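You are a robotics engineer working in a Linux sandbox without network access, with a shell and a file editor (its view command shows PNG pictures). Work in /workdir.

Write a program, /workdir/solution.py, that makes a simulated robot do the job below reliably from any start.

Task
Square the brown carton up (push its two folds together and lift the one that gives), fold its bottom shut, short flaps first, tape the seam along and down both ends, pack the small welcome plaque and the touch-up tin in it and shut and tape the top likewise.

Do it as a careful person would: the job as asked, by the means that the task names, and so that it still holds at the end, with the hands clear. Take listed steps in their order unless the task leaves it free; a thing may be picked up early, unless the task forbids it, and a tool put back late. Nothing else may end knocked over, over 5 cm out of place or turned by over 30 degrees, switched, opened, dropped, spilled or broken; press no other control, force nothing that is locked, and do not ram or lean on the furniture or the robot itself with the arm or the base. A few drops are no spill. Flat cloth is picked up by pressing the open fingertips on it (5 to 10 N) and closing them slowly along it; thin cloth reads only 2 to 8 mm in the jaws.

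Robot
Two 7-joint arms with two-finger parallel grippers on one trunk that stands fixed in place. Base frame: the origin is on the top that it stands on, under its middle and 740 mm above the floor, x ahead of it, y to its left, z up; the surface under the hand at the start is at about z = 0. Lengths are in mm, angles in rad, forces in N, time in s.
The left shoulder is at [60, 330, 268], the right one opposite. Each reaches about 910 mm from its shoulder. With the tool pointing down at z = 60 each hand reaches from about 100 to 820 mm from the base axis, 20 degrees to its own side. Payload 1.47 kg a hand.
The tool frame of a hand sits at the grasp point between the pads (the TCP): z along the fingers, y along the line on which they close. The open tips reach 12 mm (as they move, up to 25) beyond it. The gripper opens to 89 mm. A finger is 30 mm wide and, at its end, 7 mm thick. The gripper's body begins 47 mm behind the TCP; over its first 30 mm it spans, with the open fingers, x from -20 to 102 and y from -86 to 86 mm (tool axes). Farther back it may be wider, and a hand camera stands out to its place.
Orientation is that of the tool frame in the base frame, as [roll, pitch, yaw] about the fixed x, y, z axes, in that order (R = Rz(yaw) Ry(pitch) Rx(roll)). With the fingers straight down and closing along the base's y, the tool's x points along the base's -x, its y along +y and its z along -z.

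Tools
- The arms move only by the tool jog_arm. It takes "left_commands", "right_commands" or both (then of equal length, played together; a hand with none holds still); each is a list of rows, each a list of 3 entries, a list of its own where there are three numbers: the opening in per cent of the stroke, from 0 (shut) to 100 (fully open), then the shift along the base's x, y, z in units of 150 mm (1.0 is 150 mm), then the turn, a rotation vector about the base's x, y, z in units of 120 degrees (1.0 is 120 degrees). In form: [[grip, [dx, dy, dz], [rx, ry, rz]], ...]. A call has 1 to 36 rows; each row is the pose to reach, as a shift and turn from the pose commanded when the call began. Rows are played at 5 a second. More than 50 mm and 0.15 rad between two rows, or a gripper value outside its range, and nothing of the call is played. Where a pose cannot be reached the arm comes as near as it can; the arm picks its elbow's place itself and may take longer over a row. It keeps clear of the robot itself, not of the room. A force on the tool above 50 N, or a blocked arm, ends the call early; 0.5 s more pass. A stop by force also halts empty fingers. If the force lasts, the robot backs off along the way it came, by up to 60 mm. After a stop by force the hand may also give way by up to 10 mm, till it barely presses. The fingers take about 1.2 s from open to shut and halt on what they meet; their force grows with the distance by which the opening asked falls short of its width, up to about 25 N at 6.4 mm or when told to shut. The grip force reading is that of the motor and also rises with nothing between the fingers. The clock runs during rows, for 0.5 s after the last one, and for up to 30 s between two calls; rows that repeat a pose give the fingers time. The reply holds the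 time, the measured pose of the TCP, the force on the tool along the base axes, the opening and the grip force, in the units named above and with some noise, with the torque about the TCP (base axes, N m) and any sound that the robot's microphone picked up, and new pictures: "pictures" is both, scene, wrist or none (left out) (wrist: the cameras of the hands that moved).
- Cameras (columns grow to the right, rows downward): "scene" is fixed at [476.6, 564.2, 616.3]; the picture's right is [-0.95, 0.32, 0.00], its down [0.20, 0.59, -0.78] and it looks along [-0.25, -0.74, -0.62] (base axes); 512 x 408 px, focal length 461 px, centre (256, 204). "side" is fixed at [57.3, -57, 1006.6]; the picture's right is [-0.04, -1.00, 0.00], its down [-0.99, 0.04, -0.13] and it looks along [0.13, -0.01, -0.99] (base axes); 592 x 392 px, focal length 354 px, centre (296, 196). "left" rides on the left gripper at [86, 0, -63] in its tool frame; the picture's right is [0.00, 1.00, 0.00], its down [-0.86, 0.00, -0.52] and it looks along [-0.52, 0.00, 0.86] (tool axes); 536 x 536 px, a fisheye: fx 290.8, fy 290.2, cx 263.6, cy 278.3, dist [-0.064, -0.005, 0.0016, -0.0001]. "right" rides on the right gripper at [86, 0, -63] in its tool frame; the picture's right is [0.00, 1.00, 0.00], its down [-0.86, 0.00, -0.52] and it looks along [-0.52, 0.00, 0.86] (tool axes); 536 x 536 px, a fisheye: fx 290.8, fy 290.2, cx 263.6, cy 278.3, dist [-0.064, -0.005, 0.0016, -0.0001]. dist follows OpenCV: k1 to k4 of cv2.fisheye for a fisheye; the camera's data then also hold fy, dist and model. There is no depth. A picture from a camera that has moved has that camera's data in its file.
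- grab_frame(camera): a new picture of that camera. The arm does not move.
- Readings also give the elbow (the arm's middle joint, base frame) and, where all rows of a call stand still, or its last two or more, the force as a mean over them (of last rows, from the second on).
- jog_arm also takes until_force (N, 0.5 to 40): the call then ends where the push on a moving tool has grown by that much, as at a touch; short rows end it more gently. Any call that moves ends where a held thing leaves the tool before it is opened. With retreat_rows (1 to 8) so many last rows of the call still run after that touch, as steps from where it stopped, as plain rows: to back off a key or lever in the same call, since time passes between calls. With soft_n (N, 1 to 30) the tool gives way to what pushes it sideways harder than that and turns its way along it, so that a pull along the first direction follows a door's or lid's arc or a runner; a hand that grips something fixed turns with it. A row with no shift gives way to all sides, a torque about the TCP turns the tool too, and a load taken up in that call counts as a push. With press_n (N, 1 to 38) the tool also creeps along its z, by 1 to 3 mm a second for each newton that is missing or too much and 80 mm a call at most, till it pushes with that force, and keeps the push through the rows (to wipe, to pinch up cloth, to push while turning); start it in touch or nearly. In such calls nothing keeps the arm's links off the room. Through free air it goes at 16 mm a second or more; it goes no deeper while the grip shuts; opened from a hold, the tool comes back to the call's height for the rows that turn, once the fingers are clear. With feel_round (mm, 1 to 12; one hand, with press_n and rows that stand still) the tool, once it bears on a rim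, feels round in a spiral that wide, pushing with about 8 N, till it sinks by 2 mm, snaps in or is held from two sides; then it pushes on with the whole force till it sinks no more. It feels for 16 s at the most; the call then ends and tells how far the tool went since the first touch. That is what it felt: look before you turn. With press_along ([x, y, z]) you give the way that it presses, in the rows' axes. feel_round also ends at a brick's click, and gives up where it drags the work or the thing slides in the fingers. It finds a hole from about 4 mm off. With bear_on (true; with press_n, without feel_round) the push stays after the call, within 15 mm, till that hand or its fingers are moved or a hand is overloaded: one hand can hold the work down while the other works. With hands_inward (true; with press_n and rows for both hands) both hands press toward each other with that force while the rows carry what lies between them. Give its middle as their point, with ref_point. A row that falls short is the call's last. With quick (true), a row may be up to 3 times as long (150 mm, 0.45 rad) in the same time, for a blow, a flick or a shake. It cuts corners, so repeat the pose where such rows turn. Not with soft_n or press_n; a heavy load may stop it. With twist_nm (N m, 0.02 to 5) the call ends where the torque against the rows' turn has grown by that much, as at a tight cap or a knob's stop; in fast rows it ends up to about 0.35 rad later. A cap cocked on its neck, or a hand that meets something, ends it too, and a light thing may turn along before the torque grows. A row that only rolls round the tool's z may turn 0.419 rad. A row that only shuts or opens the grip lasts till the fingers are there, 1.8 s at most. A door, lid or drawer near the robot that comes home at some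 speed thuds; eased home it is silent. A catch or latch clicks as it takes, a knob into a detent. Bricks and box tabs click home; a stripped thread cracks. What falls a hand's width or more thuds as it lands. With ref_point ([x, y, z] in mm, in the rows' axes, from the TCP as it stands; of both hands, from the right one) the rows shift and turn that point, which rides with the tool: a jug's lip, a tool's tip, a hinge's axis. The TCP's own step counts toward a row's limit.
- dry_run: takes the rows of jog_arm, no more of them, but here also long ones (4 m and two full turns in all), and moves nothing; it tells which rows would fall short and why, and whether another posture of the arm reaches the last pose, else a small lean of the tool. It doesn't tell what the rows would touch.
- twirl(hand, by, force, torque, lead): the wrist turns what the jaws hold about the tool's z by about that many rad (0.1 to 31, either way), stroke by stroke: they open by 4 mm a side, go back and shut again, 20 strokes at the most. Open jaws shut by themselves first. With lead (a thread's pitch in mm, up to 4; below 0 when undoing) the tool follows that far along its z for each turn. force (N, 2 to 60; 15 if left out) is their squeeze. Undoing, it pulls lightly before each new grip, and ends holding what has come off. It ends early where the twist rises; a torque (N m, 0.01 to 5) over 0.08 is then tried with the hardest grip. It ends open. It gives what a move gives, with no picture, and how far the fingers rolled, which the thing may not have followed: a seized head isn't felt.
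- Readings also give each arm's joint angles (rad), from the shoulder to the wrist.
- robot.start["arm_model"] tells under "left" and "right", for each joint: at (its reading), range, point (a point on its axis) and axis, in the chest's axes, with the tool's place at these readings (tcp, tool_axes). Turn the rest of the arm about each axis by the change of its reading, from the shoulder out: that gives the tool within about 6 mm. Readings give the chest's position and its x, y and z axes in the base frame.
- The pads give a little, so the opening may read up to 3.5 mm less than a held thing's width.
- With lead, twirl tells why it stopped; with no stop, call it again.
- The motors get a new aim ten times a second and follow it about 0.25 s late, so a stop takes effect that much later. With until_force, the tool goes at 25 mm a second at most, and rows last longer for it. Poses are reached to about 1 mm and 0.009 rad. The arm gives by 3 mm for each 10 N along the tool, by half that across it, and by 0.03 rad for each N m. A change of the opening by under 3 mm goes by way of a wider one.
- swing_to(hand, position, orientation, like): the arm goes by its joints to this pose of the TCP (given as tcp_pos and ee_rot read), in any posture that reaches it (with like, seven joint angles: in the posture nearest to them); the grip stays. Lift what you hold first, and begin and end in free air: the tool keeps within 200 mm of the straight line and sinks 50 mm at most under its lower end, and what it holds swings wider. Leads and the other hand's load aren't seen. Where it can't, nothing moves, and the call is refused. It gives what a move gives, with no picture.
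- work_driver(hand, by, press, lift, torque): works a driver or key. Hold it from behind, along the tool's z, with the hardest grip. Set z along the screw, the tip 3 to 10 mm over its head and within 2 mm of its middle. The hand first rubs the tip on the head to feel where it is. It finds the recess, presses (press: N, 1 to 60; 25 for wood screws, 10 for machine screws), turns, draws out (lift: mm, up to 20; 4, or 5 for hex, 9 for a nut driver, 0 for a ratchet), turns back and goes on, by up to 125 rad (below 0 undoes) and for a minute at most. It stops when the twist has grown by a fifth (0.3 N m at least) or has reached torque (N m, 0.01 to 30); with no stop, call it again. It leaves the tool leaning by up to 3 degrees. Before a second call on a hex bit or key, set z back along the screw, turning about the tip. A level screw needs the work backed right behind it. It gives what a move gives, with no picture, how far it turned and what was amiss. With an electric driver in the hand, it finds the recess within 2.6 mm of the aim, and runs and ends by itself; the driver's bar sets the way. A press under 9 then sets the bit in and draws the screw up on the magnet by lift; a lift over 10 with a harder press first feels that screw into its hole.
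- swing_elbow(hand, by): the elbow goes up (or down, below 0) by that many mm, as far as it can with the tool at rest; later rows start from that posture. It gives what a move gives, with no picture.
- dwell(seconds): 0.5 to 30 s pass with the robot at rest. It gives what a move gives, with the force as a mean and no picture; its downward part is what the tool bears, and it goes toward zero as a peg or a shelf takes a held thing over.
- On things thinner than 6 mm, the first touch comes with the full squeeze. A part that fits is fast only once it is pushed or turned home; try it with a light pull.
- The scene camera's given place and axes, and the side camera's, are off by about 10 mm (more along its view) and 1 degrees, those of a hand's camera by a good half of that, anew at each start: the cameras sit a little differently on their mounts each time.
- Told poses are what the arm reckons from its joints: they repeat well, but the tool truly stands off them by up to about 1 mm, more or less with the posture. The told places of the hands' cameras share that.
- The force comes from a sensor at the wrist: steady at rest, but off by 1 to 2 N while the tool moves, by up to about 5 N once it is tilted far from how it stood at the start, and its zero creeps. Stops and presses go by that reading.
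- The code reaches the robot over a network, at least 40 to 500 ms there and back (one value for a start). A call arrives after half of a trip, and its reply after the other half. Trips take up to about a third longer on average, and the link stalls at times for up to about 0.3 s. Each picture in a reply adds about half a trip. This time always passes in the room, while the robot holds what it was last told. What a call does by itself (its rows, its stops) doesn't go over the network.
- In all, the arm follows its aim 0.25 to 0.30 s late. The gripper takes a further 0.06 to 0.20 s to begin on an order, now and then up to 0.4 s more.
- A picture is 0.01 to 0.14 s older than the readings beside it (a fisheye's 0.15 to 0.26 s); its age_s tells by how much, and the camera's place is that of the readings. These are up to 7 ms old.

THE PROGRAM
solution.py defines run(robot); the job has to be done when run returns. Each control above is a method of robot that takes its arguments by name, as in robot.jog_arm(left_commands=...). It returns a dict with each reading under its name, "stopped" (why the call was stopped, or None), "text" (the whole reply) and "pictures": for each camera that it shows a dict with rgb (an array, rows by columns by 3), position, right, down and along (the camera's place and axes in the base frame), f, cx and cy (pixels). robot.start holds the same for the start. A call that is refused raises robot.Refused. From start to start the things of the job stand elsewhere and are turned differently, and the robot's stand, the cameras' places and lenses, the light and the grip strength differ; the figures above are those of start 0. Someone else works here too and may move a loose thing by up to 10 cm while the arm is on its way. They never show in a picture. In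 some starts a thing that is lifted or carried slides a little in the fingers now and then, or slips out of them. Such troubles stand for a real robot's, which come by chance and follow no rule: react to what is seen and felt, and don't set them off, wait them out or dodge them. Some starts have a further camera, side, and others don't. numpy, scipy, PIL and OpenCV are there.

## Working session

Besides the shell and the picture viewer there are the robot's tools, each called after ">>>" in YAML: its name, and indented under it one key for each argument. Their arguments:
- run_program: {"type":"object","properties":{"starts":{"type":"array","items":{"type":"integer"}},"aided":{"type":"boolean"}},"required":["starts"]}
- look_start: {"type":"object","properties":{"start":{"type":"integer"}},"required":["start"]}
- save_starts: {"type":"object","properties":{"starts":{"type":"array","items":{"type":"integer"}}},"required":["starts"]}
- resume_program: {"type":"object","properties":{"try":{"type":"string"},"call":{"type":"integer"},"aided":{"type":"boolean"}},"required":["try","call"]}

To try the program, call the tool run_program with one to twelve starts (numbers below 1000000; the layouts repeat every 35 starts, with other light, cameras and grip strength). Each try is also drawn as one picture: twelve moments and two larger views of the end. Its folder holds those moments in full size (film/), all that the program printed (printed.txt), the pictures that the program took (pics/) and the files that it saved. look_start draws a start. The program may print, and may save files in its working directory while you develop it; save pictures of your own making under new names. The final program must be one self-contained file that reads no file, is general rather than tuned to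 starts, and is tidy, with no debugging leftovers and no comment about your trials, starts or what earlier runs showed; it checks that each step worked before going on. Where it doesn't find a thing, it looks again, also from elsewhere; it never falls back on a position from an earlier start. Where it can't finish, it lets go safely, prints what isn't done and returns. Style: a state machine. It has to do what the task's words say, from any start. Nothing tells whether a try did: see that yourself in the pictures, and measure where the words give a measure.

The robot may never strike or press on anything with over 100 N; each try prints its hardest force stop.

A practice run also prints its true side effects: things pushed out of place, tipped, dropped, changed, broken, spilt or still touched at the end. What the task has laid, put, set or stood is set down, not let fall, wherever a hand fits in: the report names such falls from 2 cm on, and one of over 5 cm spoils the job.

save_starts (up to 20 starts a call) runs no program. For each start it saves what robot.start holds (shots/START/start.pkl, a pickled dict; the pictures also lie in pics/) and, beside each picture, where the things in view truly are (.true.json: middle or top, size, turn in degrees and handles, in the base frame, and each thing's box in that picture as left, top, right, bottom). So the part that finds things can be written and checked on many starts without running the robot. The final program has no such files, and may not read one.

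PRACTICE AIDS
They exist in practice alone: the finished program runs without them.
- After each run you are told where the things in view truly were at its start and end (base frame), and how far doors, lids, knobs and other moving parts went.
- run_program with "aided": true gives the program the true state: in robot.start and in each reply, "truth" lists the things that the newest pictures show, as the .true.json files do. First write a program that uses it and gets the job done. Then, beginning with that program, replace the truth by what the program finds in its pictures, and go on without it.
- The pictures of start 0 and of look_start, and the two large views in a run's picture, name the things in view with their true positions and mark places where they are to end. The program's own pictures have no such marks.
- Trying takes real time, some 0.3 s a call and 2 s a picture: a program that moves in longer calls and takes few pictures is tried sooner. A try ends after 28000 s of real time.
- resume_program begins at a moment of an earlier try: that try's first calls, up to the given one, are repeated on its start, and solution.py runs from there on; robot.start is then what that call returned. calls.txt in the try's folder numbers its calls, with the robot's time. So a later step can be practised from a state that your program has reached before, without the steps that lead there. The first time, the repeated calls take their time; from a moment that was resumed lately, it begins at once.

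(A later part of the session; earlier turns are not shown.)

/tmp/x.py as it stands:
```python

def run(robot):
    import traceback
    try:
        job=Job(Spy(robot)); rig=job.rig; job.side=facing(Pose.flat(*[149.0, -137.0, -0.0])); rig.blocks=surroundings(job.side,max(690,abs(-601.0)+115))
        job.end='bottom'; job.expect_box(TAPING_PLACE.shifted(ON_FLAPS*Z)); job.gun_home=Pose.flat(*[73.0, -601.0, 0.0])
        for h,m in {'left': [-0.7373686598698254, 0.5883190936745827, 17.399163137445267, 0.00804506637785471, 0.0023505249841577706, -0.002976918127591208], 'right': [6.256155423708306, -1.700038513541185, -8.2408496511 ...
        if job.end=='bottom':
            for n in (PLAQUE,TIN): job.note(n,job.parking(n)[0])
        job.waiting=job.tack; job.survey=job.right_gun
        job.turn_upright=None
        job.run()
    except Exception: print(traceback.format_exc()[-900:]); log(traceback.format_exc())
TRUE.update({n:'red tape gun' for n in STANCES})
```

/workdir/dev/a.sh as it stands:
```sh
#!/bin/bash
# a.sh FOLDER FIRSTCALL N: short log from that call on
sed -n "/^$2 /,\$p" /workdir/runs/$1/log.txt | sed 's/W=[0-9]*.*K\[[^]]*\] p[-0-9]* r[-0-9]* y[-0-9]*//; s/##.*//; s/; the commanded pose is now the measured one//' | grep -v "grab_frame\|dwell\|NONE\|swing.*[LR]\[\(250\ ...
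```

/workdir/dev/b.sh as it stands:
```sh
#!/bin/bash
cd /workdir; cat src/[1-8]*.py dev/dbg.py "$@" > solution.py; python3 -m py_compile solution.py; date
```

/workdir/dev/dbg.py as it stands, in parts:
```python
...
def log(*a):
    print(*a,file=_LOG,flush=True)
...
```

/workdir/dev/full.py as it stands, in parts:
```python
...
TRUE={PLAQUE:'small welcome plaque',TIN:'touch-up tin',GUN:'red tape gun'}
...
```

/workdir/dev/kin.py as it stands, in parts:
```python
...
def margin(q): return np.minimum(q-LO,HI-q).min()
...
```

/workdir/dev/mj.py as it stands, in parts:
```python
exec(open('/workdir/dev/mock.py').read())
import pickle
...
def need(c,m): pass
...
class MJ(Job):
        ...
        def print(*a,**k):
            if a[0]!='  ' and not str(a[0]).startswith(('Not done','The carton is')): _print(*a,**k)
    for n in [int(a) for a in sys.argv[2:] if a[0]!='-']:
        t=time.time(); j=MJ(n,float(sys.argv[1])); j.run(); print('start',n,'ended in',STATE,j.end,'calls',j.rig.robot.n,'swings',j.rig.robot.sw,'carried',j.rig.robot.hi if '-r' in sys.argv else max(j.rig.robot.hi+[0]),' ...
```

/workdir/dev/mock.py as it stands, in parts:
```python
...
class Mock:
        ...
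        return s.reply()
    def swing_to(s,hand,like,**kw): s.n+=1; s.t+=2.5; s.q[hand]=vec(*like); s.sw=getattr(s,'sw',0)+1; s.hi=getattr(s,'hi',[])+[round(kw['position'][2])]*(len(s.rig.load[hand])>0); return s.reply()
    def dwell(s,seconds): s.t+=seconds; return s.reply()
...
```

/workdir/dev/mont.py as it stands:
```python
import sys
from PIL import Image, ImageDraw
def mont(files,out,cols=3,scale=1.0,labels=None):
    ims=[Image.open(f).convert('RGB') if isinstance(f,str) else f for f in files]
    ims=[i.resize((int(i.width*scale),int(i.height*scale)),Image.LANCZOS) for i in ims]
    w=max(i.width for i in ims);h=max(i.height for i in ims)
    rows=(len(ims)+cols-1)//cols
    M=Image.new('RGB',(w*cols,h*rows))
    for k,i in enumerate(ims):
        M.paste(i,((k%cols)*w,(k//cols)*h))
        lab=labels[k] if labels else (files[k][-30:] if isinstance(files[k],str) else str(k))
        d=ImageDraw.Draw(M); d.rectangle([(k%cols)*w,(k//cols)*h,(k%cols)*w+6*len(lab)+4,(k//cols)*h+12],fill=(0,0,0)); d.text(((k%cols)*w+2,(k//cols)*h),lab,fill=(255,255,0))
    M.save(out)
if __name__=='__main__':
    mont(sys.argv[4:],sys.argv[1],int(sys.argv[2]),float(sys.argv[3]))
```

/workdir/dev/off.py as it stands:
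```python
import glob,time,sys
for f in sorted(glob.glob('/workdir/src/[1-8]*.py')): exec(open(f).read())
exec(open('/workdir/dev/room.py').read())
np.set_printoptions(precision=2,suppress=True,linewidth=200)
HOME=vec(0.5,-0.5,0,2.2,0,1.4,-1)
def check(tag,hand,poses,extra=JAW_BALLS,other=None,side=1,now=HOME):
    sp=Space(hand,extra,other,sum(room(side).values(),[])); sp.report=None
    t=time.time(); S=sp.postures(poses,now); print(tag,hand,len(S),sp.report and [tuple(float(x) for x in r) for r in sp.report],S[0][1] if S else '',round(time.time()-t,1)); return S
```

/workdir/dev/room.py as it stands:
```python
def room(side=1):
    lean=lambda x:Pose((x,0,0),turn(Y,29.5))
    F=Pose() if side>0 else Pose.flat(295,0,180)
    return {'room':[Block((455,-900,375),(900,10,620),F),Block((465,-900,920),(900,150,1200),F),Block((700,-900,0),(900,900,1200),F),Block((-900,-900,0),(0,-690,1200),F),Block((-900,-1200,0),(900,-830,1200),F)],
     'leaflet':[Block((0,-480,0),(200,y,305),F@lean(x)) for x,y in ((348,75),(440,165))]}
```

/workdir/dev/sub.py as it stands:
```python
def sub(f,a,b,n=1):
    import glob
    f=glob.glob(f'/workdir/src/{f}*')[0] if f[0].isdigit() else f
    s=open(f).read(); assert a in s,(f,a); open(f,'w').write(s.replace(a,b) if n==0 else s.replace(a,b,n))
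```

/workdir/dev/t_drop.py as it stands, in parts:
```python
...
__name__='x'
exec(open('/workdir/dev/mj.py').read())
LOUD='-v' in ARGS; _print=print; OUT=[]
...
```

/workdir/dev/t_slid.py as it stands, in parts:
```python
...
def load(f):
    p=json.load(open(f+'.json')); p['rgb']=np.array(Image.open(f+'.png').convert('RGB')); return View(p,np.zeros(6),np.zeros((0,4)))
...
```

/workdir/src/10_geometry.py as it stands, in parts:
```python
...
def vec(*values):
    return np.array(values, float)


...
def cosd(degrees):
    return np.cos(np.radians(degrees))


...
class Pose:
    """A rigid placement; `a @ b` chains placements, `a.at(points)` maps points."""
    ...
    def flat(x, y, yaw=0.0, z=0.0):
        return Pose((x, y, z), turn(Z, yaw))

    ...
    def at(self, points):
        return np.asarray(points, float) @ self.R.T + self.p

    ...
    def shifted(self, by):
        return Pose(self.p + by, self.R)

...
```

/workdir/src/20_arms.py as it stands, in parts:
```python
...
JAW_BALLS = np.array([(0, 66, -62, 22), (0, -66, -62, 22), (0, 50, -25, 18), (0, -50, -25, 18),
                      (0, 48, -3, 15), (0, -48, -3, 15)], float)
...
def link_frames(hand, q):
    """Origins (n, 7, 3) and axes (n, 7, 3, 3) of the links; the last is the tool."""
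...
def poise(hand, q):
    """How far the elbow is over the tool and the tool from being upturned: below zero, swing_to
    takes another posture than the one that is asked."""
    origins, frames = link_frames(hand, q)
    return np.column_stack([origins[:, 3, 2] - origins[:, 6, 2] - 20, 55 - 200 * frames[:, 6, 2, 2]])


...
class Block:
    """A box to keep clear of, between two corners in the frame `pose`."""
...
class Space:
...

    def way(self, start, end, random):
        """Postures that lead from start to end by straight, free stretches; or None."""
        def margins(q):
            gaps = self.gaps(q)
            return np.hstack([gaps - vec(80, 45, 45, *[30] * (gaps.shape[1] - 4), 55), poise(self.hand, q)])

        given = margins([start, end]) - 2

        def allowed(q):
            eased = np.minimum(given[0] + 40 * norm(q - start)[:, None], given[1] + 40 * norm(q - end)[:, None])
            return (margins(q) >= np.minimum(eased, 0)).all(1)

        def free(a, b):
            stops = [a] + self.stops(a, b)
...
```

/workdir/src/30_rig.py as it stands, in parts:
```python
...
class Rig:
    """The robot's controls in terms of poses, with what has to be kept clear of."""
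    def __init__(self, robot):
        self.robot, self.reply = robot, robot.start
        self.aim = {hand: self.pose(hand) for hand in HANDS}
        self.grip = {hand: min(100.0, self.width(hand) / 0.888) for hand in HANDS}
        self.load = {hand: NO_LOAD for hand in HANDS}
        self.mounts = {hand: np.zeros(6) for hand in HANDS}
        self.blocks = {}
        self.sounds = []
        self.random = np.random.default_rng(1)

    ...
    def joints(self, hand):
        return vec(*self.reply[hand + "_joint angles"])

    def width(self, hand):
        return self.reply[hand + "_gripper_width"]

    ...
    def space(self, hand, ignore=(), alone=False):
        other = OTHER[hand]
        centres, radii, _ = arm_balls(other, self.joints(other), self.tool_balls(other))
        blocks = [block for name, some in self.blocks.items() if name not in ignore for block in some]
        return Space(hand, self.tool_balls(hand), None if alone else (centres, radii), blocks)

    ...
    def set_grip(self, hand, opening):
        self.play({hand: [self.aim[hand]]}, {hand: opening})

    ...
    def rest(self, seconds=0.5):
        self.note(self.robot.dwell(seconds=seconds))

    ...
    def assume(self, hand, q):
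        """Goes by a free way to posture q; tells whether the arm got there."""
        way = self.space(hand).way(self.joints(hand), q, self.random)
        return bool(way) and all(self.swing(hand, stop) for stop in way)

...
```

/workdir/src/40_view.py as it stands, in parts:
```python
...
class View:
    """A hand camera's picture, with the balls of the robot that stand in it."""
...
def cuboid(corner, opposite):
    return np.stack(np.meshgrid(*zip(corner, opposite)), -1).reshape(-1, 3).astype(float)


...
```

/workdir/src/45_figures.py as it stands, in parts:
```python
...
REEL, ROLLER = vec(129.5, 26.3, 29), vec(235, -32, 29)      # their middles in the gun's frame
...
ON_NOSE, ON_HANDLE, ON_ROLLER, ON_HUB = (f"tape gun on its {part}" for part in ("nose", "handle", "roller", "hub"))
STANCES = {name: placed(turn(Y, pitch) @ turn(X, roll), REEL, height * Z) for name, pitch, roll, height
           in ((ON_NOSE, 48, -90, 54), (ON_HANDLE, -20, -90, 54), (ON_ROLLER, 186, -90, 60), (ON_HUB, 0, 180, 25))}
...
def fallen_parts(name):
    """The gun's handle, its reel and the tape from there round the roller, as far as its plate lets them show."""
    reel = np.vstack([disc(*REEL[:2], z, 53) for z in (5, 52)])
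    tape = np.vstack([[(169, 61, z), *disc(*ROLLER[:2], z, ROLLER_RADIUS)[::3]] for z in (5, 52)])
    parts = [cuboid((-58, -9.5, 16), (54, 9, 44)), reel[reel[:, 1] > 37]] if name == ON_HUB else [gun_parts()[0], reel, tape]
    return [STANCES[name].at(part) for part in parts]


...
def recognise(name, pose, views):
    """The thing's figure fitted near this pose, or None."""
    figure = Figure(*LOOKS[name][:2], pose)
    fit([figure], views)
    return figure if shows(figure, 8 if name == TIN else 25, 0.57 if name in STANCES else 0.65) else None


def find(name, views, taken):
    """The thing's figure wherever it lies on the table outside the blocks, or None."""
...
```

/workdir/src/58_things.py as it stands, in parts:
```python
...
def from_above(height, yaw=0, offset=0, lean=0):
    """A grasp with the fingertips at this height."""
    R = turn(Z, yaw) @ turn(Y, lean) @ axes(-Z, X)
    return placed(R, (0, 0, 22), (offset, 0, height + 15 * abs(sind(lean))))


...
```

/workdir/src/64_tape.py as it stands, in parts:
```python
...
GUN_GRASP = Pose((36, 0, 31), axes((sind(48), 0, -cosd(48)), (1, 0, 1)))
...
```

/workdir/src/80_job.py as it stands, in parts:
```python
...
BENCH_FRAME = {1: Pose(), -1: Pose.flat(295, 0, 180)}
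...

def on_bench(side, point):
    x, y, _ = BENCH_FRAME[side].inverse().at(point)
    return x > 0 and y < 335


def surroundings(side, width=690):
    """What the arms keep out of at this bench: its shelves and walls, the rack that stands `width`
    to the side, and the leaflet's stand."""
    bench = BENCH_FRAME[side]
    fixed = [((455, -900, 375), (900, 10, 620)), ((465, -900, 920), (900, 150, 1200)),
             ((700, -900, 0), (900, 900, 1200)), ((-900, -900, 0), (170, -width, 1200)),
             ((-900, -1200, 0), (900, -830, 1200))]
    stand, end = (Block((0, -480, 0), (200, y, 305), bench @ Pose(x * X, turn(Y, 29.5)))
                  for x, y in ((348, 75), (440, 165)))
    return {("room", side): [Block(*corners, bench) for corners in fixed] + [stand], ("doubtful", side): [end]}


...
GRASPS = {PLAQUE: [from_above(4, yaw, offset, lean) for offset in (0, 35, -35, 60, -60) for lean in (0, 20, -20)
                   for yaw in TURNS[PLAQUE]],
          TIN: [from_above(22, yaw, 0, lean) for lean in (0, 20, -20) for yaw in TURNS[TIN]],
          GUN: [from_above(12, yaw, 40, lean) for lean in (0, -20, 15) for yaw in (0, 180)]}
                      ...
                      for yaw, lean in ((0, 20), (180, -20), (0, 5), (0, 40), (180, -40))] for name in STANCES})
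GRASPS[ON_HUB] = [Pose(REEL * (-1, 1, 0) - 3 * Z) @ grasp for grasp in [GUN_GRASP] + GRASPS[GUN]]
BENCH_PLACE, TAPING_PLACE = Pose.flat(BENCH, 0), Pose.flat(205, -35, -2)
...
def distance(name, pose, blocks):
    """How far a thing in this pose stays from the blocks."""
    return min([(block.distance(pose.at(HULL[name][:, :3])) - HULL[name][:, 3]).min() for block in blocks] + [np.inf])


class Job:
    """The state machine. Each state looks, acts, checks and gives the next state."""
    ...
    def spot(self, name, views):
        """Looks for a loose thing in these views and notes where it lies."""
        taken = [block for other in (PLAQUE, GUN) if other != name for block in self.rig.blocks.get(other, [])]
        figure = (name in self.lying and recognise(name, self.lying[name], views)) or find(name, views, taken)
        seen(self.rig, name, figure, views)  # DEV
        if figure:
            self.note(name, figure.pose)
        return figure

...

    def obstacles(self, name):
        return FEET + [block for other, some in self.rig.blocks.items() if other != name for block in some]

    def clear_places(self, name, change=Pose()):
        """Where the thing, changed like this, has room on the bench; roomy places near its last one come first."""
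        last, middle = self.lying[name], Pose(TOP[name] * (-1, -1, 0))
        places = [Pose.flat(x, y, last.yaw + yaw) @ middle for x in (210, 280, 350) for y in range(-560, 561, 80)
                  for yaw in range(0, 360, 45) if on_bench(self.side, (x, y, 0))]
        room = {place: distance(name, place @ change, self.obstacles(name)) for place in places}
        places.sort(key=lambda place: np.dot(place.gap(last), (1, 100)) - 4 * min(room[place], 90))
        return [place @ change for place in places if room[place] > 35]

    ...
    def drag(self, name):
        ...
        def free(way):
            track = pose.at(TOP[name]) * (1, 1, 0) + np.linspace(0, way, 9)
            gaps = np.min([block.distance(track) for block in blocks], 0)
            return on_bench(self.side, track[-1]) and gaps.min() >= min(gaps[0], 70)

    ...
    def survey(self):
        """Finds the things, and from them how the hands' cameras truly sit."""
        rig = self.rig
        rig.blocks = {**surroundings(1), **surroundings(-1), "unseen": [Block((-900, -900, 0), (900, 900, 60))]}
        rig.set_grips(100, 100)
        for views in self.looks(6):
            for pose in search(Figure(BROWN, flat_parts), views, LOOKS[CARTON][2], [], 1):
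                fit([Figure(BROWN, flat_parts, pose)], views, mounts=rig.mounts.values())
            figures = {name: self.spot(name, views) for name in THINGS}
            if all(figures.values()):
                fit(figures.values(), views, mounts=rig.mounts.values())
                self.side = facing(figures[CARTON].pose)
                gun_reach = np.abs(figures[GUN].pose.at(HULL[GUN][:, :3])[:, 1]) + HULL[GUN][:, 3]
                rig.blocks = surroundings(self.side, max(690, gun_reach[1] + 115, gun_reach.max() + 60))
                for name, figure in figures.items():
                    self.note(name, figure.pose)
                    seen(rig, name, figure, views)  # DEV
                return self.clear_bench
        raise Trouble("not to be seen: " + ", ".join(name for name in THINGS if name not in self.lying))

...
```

View /tmp/a.png

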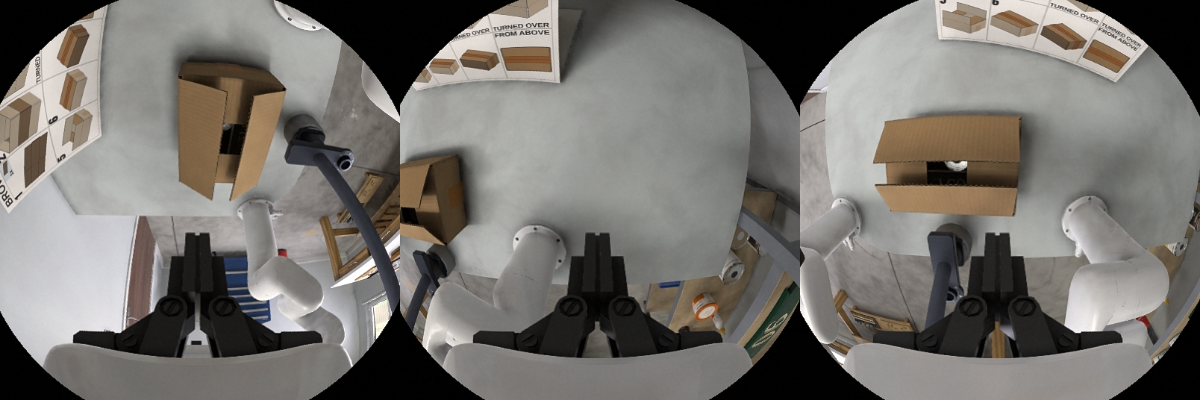

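```bash
cd /workdir && cat dev/lv.py | head -20; cat > /tmp/ed.py <<'EOF'
exec(open('dev/sub.py').read())
sub('45','cuboid((-58, -9.5, 16), (54, 9, 44)), reel[reel[:, 1] > 37]]','cuboid((-58, -9.5, 19), (33, 9, 47)), reel[reel[:, 1] > 42]]')
sub('80','''GRASPS[ON_HUB] = [Pose(REEL * (-1, 1, 0) - 3 * Z) @ grasp for grasp in [GUN_GRASP] + GRASPS[GUN]]''',
'''GRASPS[ON_HUB] = [from_above(height, yaw, offset, lean * cosd(yaw)).shifted(REEL * (-1, 1, 0))
                  for height, offset, lean in ((4, 44, -48), (6, 26, -25), (8, 12, 0)) for yaw in (0, 180)]''')
EOF
python3 /tmp/ed.py; cat > /tmp/t.py <<'EOF'
exec(open('/workdir/dev/off.py').read())
import pickle
print(GUN_GRASP.p,GUN_GRASP.R, GUN_GRASP.at((0,0,22)))
for g in GRASPS[ON_HUB]: print(g.p-REEL*(-1,1,0),g.R[:,2],g.R[:,0], g.at([(15,0,22),(-15,0,22)])[:,2])
def lv(f):
    c,p,m,b,t,_=pickle.load(open(f,'rb')); p['rgb']=cv2.imdecode(p['rgb'],1); return View(p,m,b)
fs=sorted(glob.glob('runs/075_start1/view_5[0-2]*.pkl')); V=[lv(f) for f in fs]; print(fs[-7:])
for vs in (V[-7:-1],V[-1:]):
    f=recognise(ON_HUB,Pose.flat(150,-588,65),vs); print(f.values,f.match,f.seen)
f=find(ON_HUB,V[-7:-1],[]); print(f.values,f.match,f.seen)
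V=[lv(f) for f in sorted(glob.glob('runs/075_start16/view_*.pkl')) if 190<int(f[-7:-4])<205]
f=find(ON_HUB,V,[]); print(f and (f.values,f.match,f.seen))
EOF
python3 /tmp/t.py
```

```text
exec(open('/workdir/dev/off.py').read())
import pickle; sys.path.insert(0,'/workdir/dev')
from mont import *
exec(open('/workdir/dev/full.py').read().split('TRUE=')[0])
def lv(r,n):
    run=sorted(glob.glob(f'/workdir/runs/{r}') or glob.glob(f'/workdir/runs/*start{r}'))[-1]
    cam,p,m,b,t,poses=pickle.load(open(f'{run}/view_{n:03d}.pkl','rb')); p['rgb']=cv2.imdecode(p['rgb'],1); v=View(p,m,b); v.truth=t; v.tools={h:Pose(*x) for h,x in poses.items()}; v.cam=cam; return v
[36.  0. 31.] [[ 0.67  0.    0.74]
 [ 0.   -1.    0.  ]
 [ 0.74  0.   -0.67]] [52.35  0.   16.28]
[27.65  0.   29.87] [ 0.74  0.   -0.67] [0.67 0.   0.74] [26.29  4.  ]
[27.65  0.   29.87] [ 0.74 -0.   -0.67] [-0.67  0.   -0.74] [ 4.   26.29]
[16.7   0.   32.28] [ 0.42  0.   -0.91] [0.91 0.   0.42] [18.68  6.  ]
[16.7   0.   32.28] [ 0.42 -0.   -0.91] [-0.91  0.   -0.42] [ 6.   18.68]
[12.  0. 30.] [ 0.  0. -1.] [1. 0. 0.] [8. 8.]
[12.  0. 30.] [ 0.  0. -1.] [-1.  0.  0.] [8. 8.]
['runs/075_start1/view_509.pkl', 'runs/075_start1/view_510.pkl', 'runs/075_start1/view_514.pkl', 'runs/075_start1/view_515.pkl', 'runs/075_start1/view_519.pkl', 'runs/075_start1/view_520.pkl', 'runs/075_start1/view_525.pkl']
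[ 149.21 -587.64   64.82] 0.6447368421052632 76
[ 149.99 -589.69   63.9 ] 0.8244274809160306 131
[ 149.22 -587.76   64.8 ] 0.6447368421052632 76
(array([-277.05,  332.47,  115.11]), np.float64(0.5853658536585366), np.int64(41))
```

```bash
cd /workdir && grep -n "def search" -A32 src/40_view.py; cat > /tmp/ed.py <<'EOF'
exec(open('dev/sub.py').read())
sub('80','''GRASPS[ON_HUB] = [from_above(height, yaw, offset, lean * cosd(yaw)).shifted(REEL * (-1, 1, 0))
                  for height, offset, lean in ((4, 44, -48), (6, 26, -25), (8, 12, 0)) for yaw in (0, 180)]''',
'''GRASPS[ON_HUB] = [from_above(6, yaw, 15, lean).shifted(REEL * (-1, 1, 0))
                  for yaw, lean in ((0, -48), (0, -25), (180, 25), (0, 0), (180, 0))]''')
sub('80','''        taken = [block for other in (PLAQUE, GUN) if other != name for block in self.rig.blocks.get(other, [])]
''','''        similar = (CARTON, ("room", self.side)) if name in STANCES else (PLAQUE, GUN)
        taken = [block for other in similar if other != name for block in self.rig.blocks.get(other, [])]
''')
EOF
python3 /tmp/ed.py; python3 dev/mkfall.py 075_start1 503 return_gun && dev/b.sh dev/full.py /tmp/x.py
```

```text
183:def search(figure, views, yaws, taken, count=5):
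184-    """The likeliest poses of a thing on the table."""
185-    scores = np.mean([likeness(part, figure.colour, views, yaws) for part in figure.build()], 0)
186-    best, poses = np.max(scores, 0), []
187-    for block in taken:
188-        best[block.distance(GROUND) < 15] = 0
189-    for _ in range(count):
190-        cell = np.unravel_index(best.argmax(), best.shape)
191-        if best[cell] > 0.12:
192-            poses.append(Pose.flat(*GROUND[cell][:2], yaws[np.argmax([score[cell] for score in scores])]))
193-            poses[-1].score = best[cell]  # DEV
194-        best[norm(GROUND - GROUND[cell]) < 60] = 0
195-    return poses
196-
197-
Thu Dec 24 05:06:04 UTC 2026
```

>>> resume_program:
  try: "075_start1"
  call: 503
  aided: true

```text
start 1: the program ran to its end; ended at 1321 s after 132 calls; force stops 0; side effects: none; picture: runs/076_start1/film.png
truly, at the start (base frame, mm): brown carton middle [138.0, -58.0, 2.0], turned -94.0 degrees; small welcome plaque middle [292.0, 177.0, 10.0], turned -61.0 degrees; brown carton inside top [93.0, -55.0, 89.0], turned -94.0 degrees; touch-up tin middle [110.0, 174.0, 23.0], turned 164.0 degrees; carton leaflet middle [557.0, -153.0, 133.0], turned -93.0 degrees; brown carton front top flap middle [231.0, -64.0, 2.0], turned to 0.0 degrees (shut 90.0, open 0.0); brown carton left top flap middle [230.0, -28.0, 9.0], turned to 0.0 degrees (shut 90.0, open 0.0); brown carton back top flap middle [220.0, -233.0, 12.0], turned to 0.0 degrees (shut 90.0, open 0.0); brown carton left wall middle [140.0, -23.0, 9.0], turned to 2.0 degrees (shut 90.0, open 0.0); brown carton back wall middle [127.0, -227.0, 12.0], turned to 178.0 degrees (shut 90.0, open 0.0)
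truly, at the end (base frame, mm): brown carton middle [292.0, -41.0, 52.0], turned -92.0 degrees; small welcome plaque middle [152.0, -27.0, 17.0], turned -91.0 degrees; brown carton inside top [205.0, -38.0, 8.0], turned -92.0 degrees; touch-up tin middle [210.0, -48.0, 27.0], turned -153.0 degrees; brown carton right top flap middle [202.0, -117.0, 99.0], turned to 89.9 degrees (shut 90.0, open 0.0); brown carton front top flap middle [249.0, -40.0, 103.0], turned to 89.8 degrees (shut 90.0, open 0.0); brown carton left top flap middle [208.0, 40.0, 99.0], turned to 89.9 degrees (shut 90.0, open 0.0); brown carton back top flap middle [162.0, -37.0, 103.0], turned to 90.2 degrees (shut 90.0, open 0.0); brown carton right wall middle [201.0, -160.0, 52.0], turned to 90.0 degrees (shut 90.0, open 0.0); brown carton left wall middle [210.0, 84.0, 52.0], turned to 90.0 degrees (shut 90.0, open 0.0); brown carton back wall middle [118.0, -35.0, 52.0], turned to 90.0 degrees (shut 90.0, open 0.0); brown carton front bottom flap middle [249.0, -40.0, 2.0], turned to 90.0 degrees (shut 90.0, open 0.0); brown carton left bottom flap middle [208.0, 40.0, 5.0], turned to 89.8 degrees (shut 90.0, open 0.0); brown carton back bottom flap middle [162.0, -37.0, 2.0], turned to 90.0 degrees (shut 90.0, open 0.0); carton leaflet middle [557.0, -153.0, 133.0], turned -93.0 degrees
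truly, parts that move: brown carton front top flap turns from 90 (shut) to 0 (open) degrees: 0 at the start, 0 to 90.3 on the way, 89.8 at the end; brown carton left top flap turns from 90 (shut) to 0 (open) degrees: 0 at the start, 0 to 135 on the way, 89.9 at the end; brown carton back top flap turns from 90 (shut) to 0 (open) degrees: 0 at the start, -0.2 to 90.3 on the way, 90.2 at the end; brown carton left wall turns from 90 (shut) to 0 (open) degrees: 2 at the start, 2 to 109.1 on the way, 90 at the end; brown carton back wall turns from 90 (shut) to 0 (open) degrees: 178 at the start, 70.9 to 178 on the way, 90 at the end; brown carton left bottom flap turns from 90 (shut) to 0 (open) degrees: 0 at the start, 0 to 139.7 on the way, 89.8 at the end; brown carton front bottom flap turns from 90 (shut) to 0 (open) degrees: 0 at the start, -1.5 to 90.3 on the way, 90 at the end; brown carton back bottom flap turns from 90 (shut) to 0 (open) degrees: 0 at the start, -1.9 to 90.3 on the way, 90 at the end
right_gun (top): the tape gun on its hub had to be dragged free
The carton is packed and taped.
```

```bash
cd /workdir && dev/a.sh 076_start1 17 100 130 | grep -v "swing" | head -75
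```

```text
SEE tape gun on its hub [ 149. -587.   65.] match 0.64/76 6 
18 jog_a 1051.6 R[330,-200,330] F[-0.0,-0.0,0.5] w0   
20 jog_a 1060.4 R[146,-594,87] F[0.3,0.1,0.3] w0   !! stopped in row 4 (right hand): touch 
21 jog_a 1061.7 R[147,-594,87] F[0.3,1.7,8.1] w0   
22 jog_a 1062.6 R[148,-594,87] F[1.3,2.4,10.0] w0   
23 jog_a 1069.7 R[228,-457,86] F[-1.1,-3.0,10.3] w0   
24 jog_a 1071.5 R[226,-454,182] F[0.4,0.1,-1.2] w0   
TROUBLE the tape gun on its hub had to be dragged free
25 jog_a 1073.0 R[236,-454,221] F[0.2,-0.1,-1.3] w0   
26 jog_a 1076.5 R[237,-455,290] F[0.7,-0.2,-1.1] w0   
STATE right_gun
SEE tape gun on its hub [ 229. -454.   65.] match 0.67/123 6 err [ 80.5 106.7] -0.3
42 jog_a 1122.7 R[330,-200,330] F[-0.1,0.2,0.4] w48   
SEE tape gun on its hub [ 230. -453.   64.] match 0.88/144 1 err [ 81.8 108.2] -0.6
47 jog_a 1128.7 R[157,-544,93] F[0.2,-0.3,0.5] w48   
48 jog_a 1132.1 R[157,-545,28] F[-0.1,-0.4,0.4] w48   
49 jog_a 1133.8 R[157,-544,28] F[-0.4,0.1,0.4] w22   
50 jog_a 1135.9 R[157,-544,128] F[-0.4,-0.2,-4.2] w22   
54 jog_a 1144.0 R[258,-507,226] F[-6.2,0.8,-2.6] w22   
55 jog_a 1148.8 R[258,-507,156] F[-5.8,0.7,-2.5] w22   !! stopped in row 19 (right hand): touch 
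56 jog_a 1150.1 R[258,-507,156] F[-5.9,0.7,0.8] w44   
57 jog_a 1151.8 R[164,-541,156] F[-5.8,0.7,1.5] w44   
STATE right_gun
SEE tape gun on its nose [ 284. -555.  -69.] match 0.77/242 8 err [ 24.2 -61.3] 1.0
80 jog_a 1216.9 R[250,-460,330] F[-0.1,0.0,0.6] w76   
SEE tape gun on its nose [ 282. -556.  -70.] match 0.85/252 1 err [ 22.2 -61.9] 0.4
85 jog_a 1222.9 R[284,-563,169] F[-1.3,0.6,-0.4] w76   
86 jog_a 1226.2 R[285,-563,104] F[-1.2,0.5,-0.2] w76   
87 jog_a 1228.5 R[285,-563,104] F[-0.8,0.4,-0.0] w54   
88 jog_a 1230.6 R[285,-563,204] F[-0.9,0.8,-4.5] w54   
91 jog_a 1236.9 R[217,-549,161] F[0.9,-0.8,-5.1] w54   
92 jog_a 1241.5 R[218,-549,88] F[1.2,-0.7,-5.2] w54   
93 jog_a 1242.8 R[218,-549,88] F[1.4,-0.5,-3.0] w71   
94 jog_a 1245.3 R[268,-494,153] F[0.7,-0.8,-1.2] w71   
STATE right_gun
SEE tape gun [ 335. -572.  158.] match 0.88/154 6 err [1.  3.3] 0.0
STATE return_gun
111 jog_a 1278.0 R[330,-200,330] F[-0.1,-0.4,0.4] w48   
SEE tape gun [ 333. -575.  158.] match 0.93/139 1 err [-0.6  0.2] -0.3
116 jog_a 1286.0 R[296,-559,100] F[0.4,0.1,0.5] w48   
117 jog_a 1289.3 R[297,-559,34] F[0.1,-0.2,0.3] w48   
118 jog_a 1290.9 R[296,-559,34] F[-0.1,-0.2,0.3] w22   
119 jog_a 1293.0 R[297,-559,135] F[0.3,-0.2,-4.1] w22   
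123 jog_a 1301.2 R[102,-582,104] F[0.2,-0.7,-1.1] w22   
124 jog_a 1305.7 R[102,-582,35] F[-0.6,0.1,1.2] w22   !! stopped in row 19 (right hand): touch 
125 jog_a 1307.1 R[102,-582,35] F[-0.3,-0.2,0.3] w43   
126 jog_a 1309.0 R[102,-582,136] F[0.4,0.2,0.3] w43   
STATE inspect_tape
SEE box [205. -38.  -2.  -0.  90.  90.  90.  91.] match 0.95/328 2 err [-0. -0.] 0.1
tape shares [np.float64(1.0), np.float64(1.0), np.float64(1.0)]
```

```bash
cd /workdir && cat > /tmp/ed.py <<'EOF'
exec(open('dev/sub.py').read())
sub('20','''    def way(self, start, end, random):
        """Postures that lead from start to end by straight, free stretches; or None."""
        def margins(q):
            gaps = self.gaps(q)
            return np.hstack([gaps - vec(80, 45, 45, *[30] * (gaps.shape[1] - 4), 55), poise(self.hand, q)])
''','''    def load_middle(self, q):
        origins, frames = link_frames(self.hand, q)
        return origins[:, 6] + frames[:, 6] @ self.extra[len(JAW_BALLS):, :3].mean(0)

    def way(self, start, end, random, voids=()):
        """Postures that lead from start to end by straight, free stretches, with the load over none
        of the voids; or None."""
        def margins(q):
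            gaps = self.gaps(q)
            return np.column_stack([gaps - vec(80, 45, 45, *[30] * (gaps.shape[1] - 4), 55), poise(self.hand, q),
                                    *(void.distance(self.load_middle(q)) for void in voids)])
''')
sub('30','''        """Goes by a free way to posture q; tells whether the arm got there."""
        way = self.space(hand).way(self.joints(hand), q, self.random)
''','''        """Goes by a free way to posture q, keeping a load over the bench if it can; tells whether the arm got there."""
        plan = functools.partial(self.space(hand).way, self.joints(hand), q, self.random)
        way = (len(self.load[hand]) and plan(self.voids)) or plan()
''')
sub('30','''        self.blocks = {}
''','''        self.blocks, self.voids = {}, []
''')
s=open('src/80_job.py').read()
a=s.index('def on_bench('); b=s.index('def surroundings(')
s=s[:a]+'''def off_bench(side):
    """The room beyond the bench's open edges, with a margin."""
    return [Block(*corners, BENCH_FRAME[side]) for corners in (((-1500, -1500, -900), (0, 1500, 1500)),
                                                               ((-1500, 335, -900), (1500, 1500, 1500)))]


'''+s[b:]
open('src/80_job.py','w').write(s)
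sub('80','''                rig.blocks = surroundings(self.side,''','''                rig.voids = off_bench(self.side)
                rig.blocks = surroundings(self.side,''')
sub('80','on_bench(self.side, (x, y, 0))','self.on_bench((x, y, 0))')
sub('80','on_bench(self.side, track[-1])','self.on_bench(track[-1])')
sub('80','''    def obstacles(''','''    def on_bench(self, point):
        return all(void.distance(point) > 0 for void in self.rig.voids)

    def obstacles(''')
sub('/workdir/dev/mock.py',"s.sw=getattr(s,'sw',0)+1;","s.sw=getattr(s,'sw',0)+1; s.out=min([getattr(s,'out',99)]+[v.distance(s.rig.space(hand).load_middle(vec(*like)))[0] for v in s.rig.voids if len(s.rig.load[hand])]);")
sub('/workdir/dev/mj.py',"'cpu %.0f'","'edge %.0f'%j.rig.robot.out,'cpu %.0f'")
EOF
python3 /tmp/ed.py; export OMP_NUM_THREADS=1; (python3 dev/mj.py 2 16 51 86 0 1 2 3 8 > /tmp/mj.txt 2>&1 &); python3 dev/mj.py 2 27 62 97 5 12 21 22 30 > /tmp/mj2.txt 2>&1; sleep 20; cat /tmp/mj.txt /tmp/mj2.txt | cut -c1-150
```

```text
start 16 ended in inspect_tape top calls 439 swings 208 carried 523 edge -10 cpu 55
start 51 ended in inspect_tape top calls 449 swings 218 carried 525 edge -158 cpu 56
start 86 ended in inspect_tape top calls 449 swings 218 carried 522 edge -10 cpu 63
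start 0 ended in inspect_tape top calls 339 swings 146 carried 530 edge 30 cpu 25
start 1 ended in inspect_tape top calls 344 swings 151 carried 506 edge 30 cpu 25
start 2 ended in inspect_tape top calls 344 swings 151 carried 503 edge 30 cpu 24
start 3 ended in inspect_tape top calls 344 swings 151 carried 491 edge 30 cpu 24
start 8 ended in inspect_tape top calls 342 swings 149 carried 511 edge 30 cpu 23
start 27 ended in inspect_tape top calls 441 swings 210 carried 529 edge -10 cpu 45
start 62 ended in inspect_tape top calls 434 swings 203 carried 520 edge -10 cpu 52
start 97 ended in inspect_tape top calls 441 swings 210 carried 536 edge -10 cpu 45
start 5 ended in inspect_tape top calls 347 swings 154 carried 495 edge 30 cpu 31
start 12 ended in inspect_tape top calls 342 swings 149 carried 513 edge 30 cpu 26
start 21 ended in inspect_tape top calls 365 swings 153 carried 515 edge 30 cpu 28
start 22 ended in inspect_tape top calls 368 swings 156 carried 501 edge 40 cpu 28
start 30 ended in inspect_tape top calls 339 swings 146 carried 516 edge 30 cpu 24
```

```bash
cd /workdir && cat > dev/x_inject.py <<'EOF'
# lets the carried thing go at random swings (practice only)
_swing=Rig.swing
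def swing(s,hand,q):
    if not hasattr(s,'dice'): s.dice=np.random.default_rng(int(abs(s.robot.start['left_tcp_pos'][0]*10+s.robot.start['pictures']['left']['rgb'].sum()))); s.drops=set()
    gun=len(s.load[hand])>8
    if len(s.load[hand]) and s.width(hand)>10 and gun not in s.drops and s.dice.random()<(0.13 if gun else 0.2):
        s.drops.add(gun); _swing(s,hand,s.joints(hand)+s.dice.random()*(q-s.joints(hand))); log('DROP',s.robot.n,s.aim[hand].p.round()); print('DROP',len(s.load[hand]),s.robot.n,s.aim[hand].p.round())
        s.set_grip(hand,45 if gun else 70); s.rest(1); s.set_grip(hand,0); need(s.width(hand)>10,'dropped')
    return _swing(s,hand,q)
Rig.swing=swing
TRUE.update({n:'red tape gun' for n in STANCES})
Job.ATTEMPTS=6
EOF
dev/b.sh dev/full.py dev/x_inject.py
```

```text
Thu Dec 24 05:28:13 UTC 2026
```

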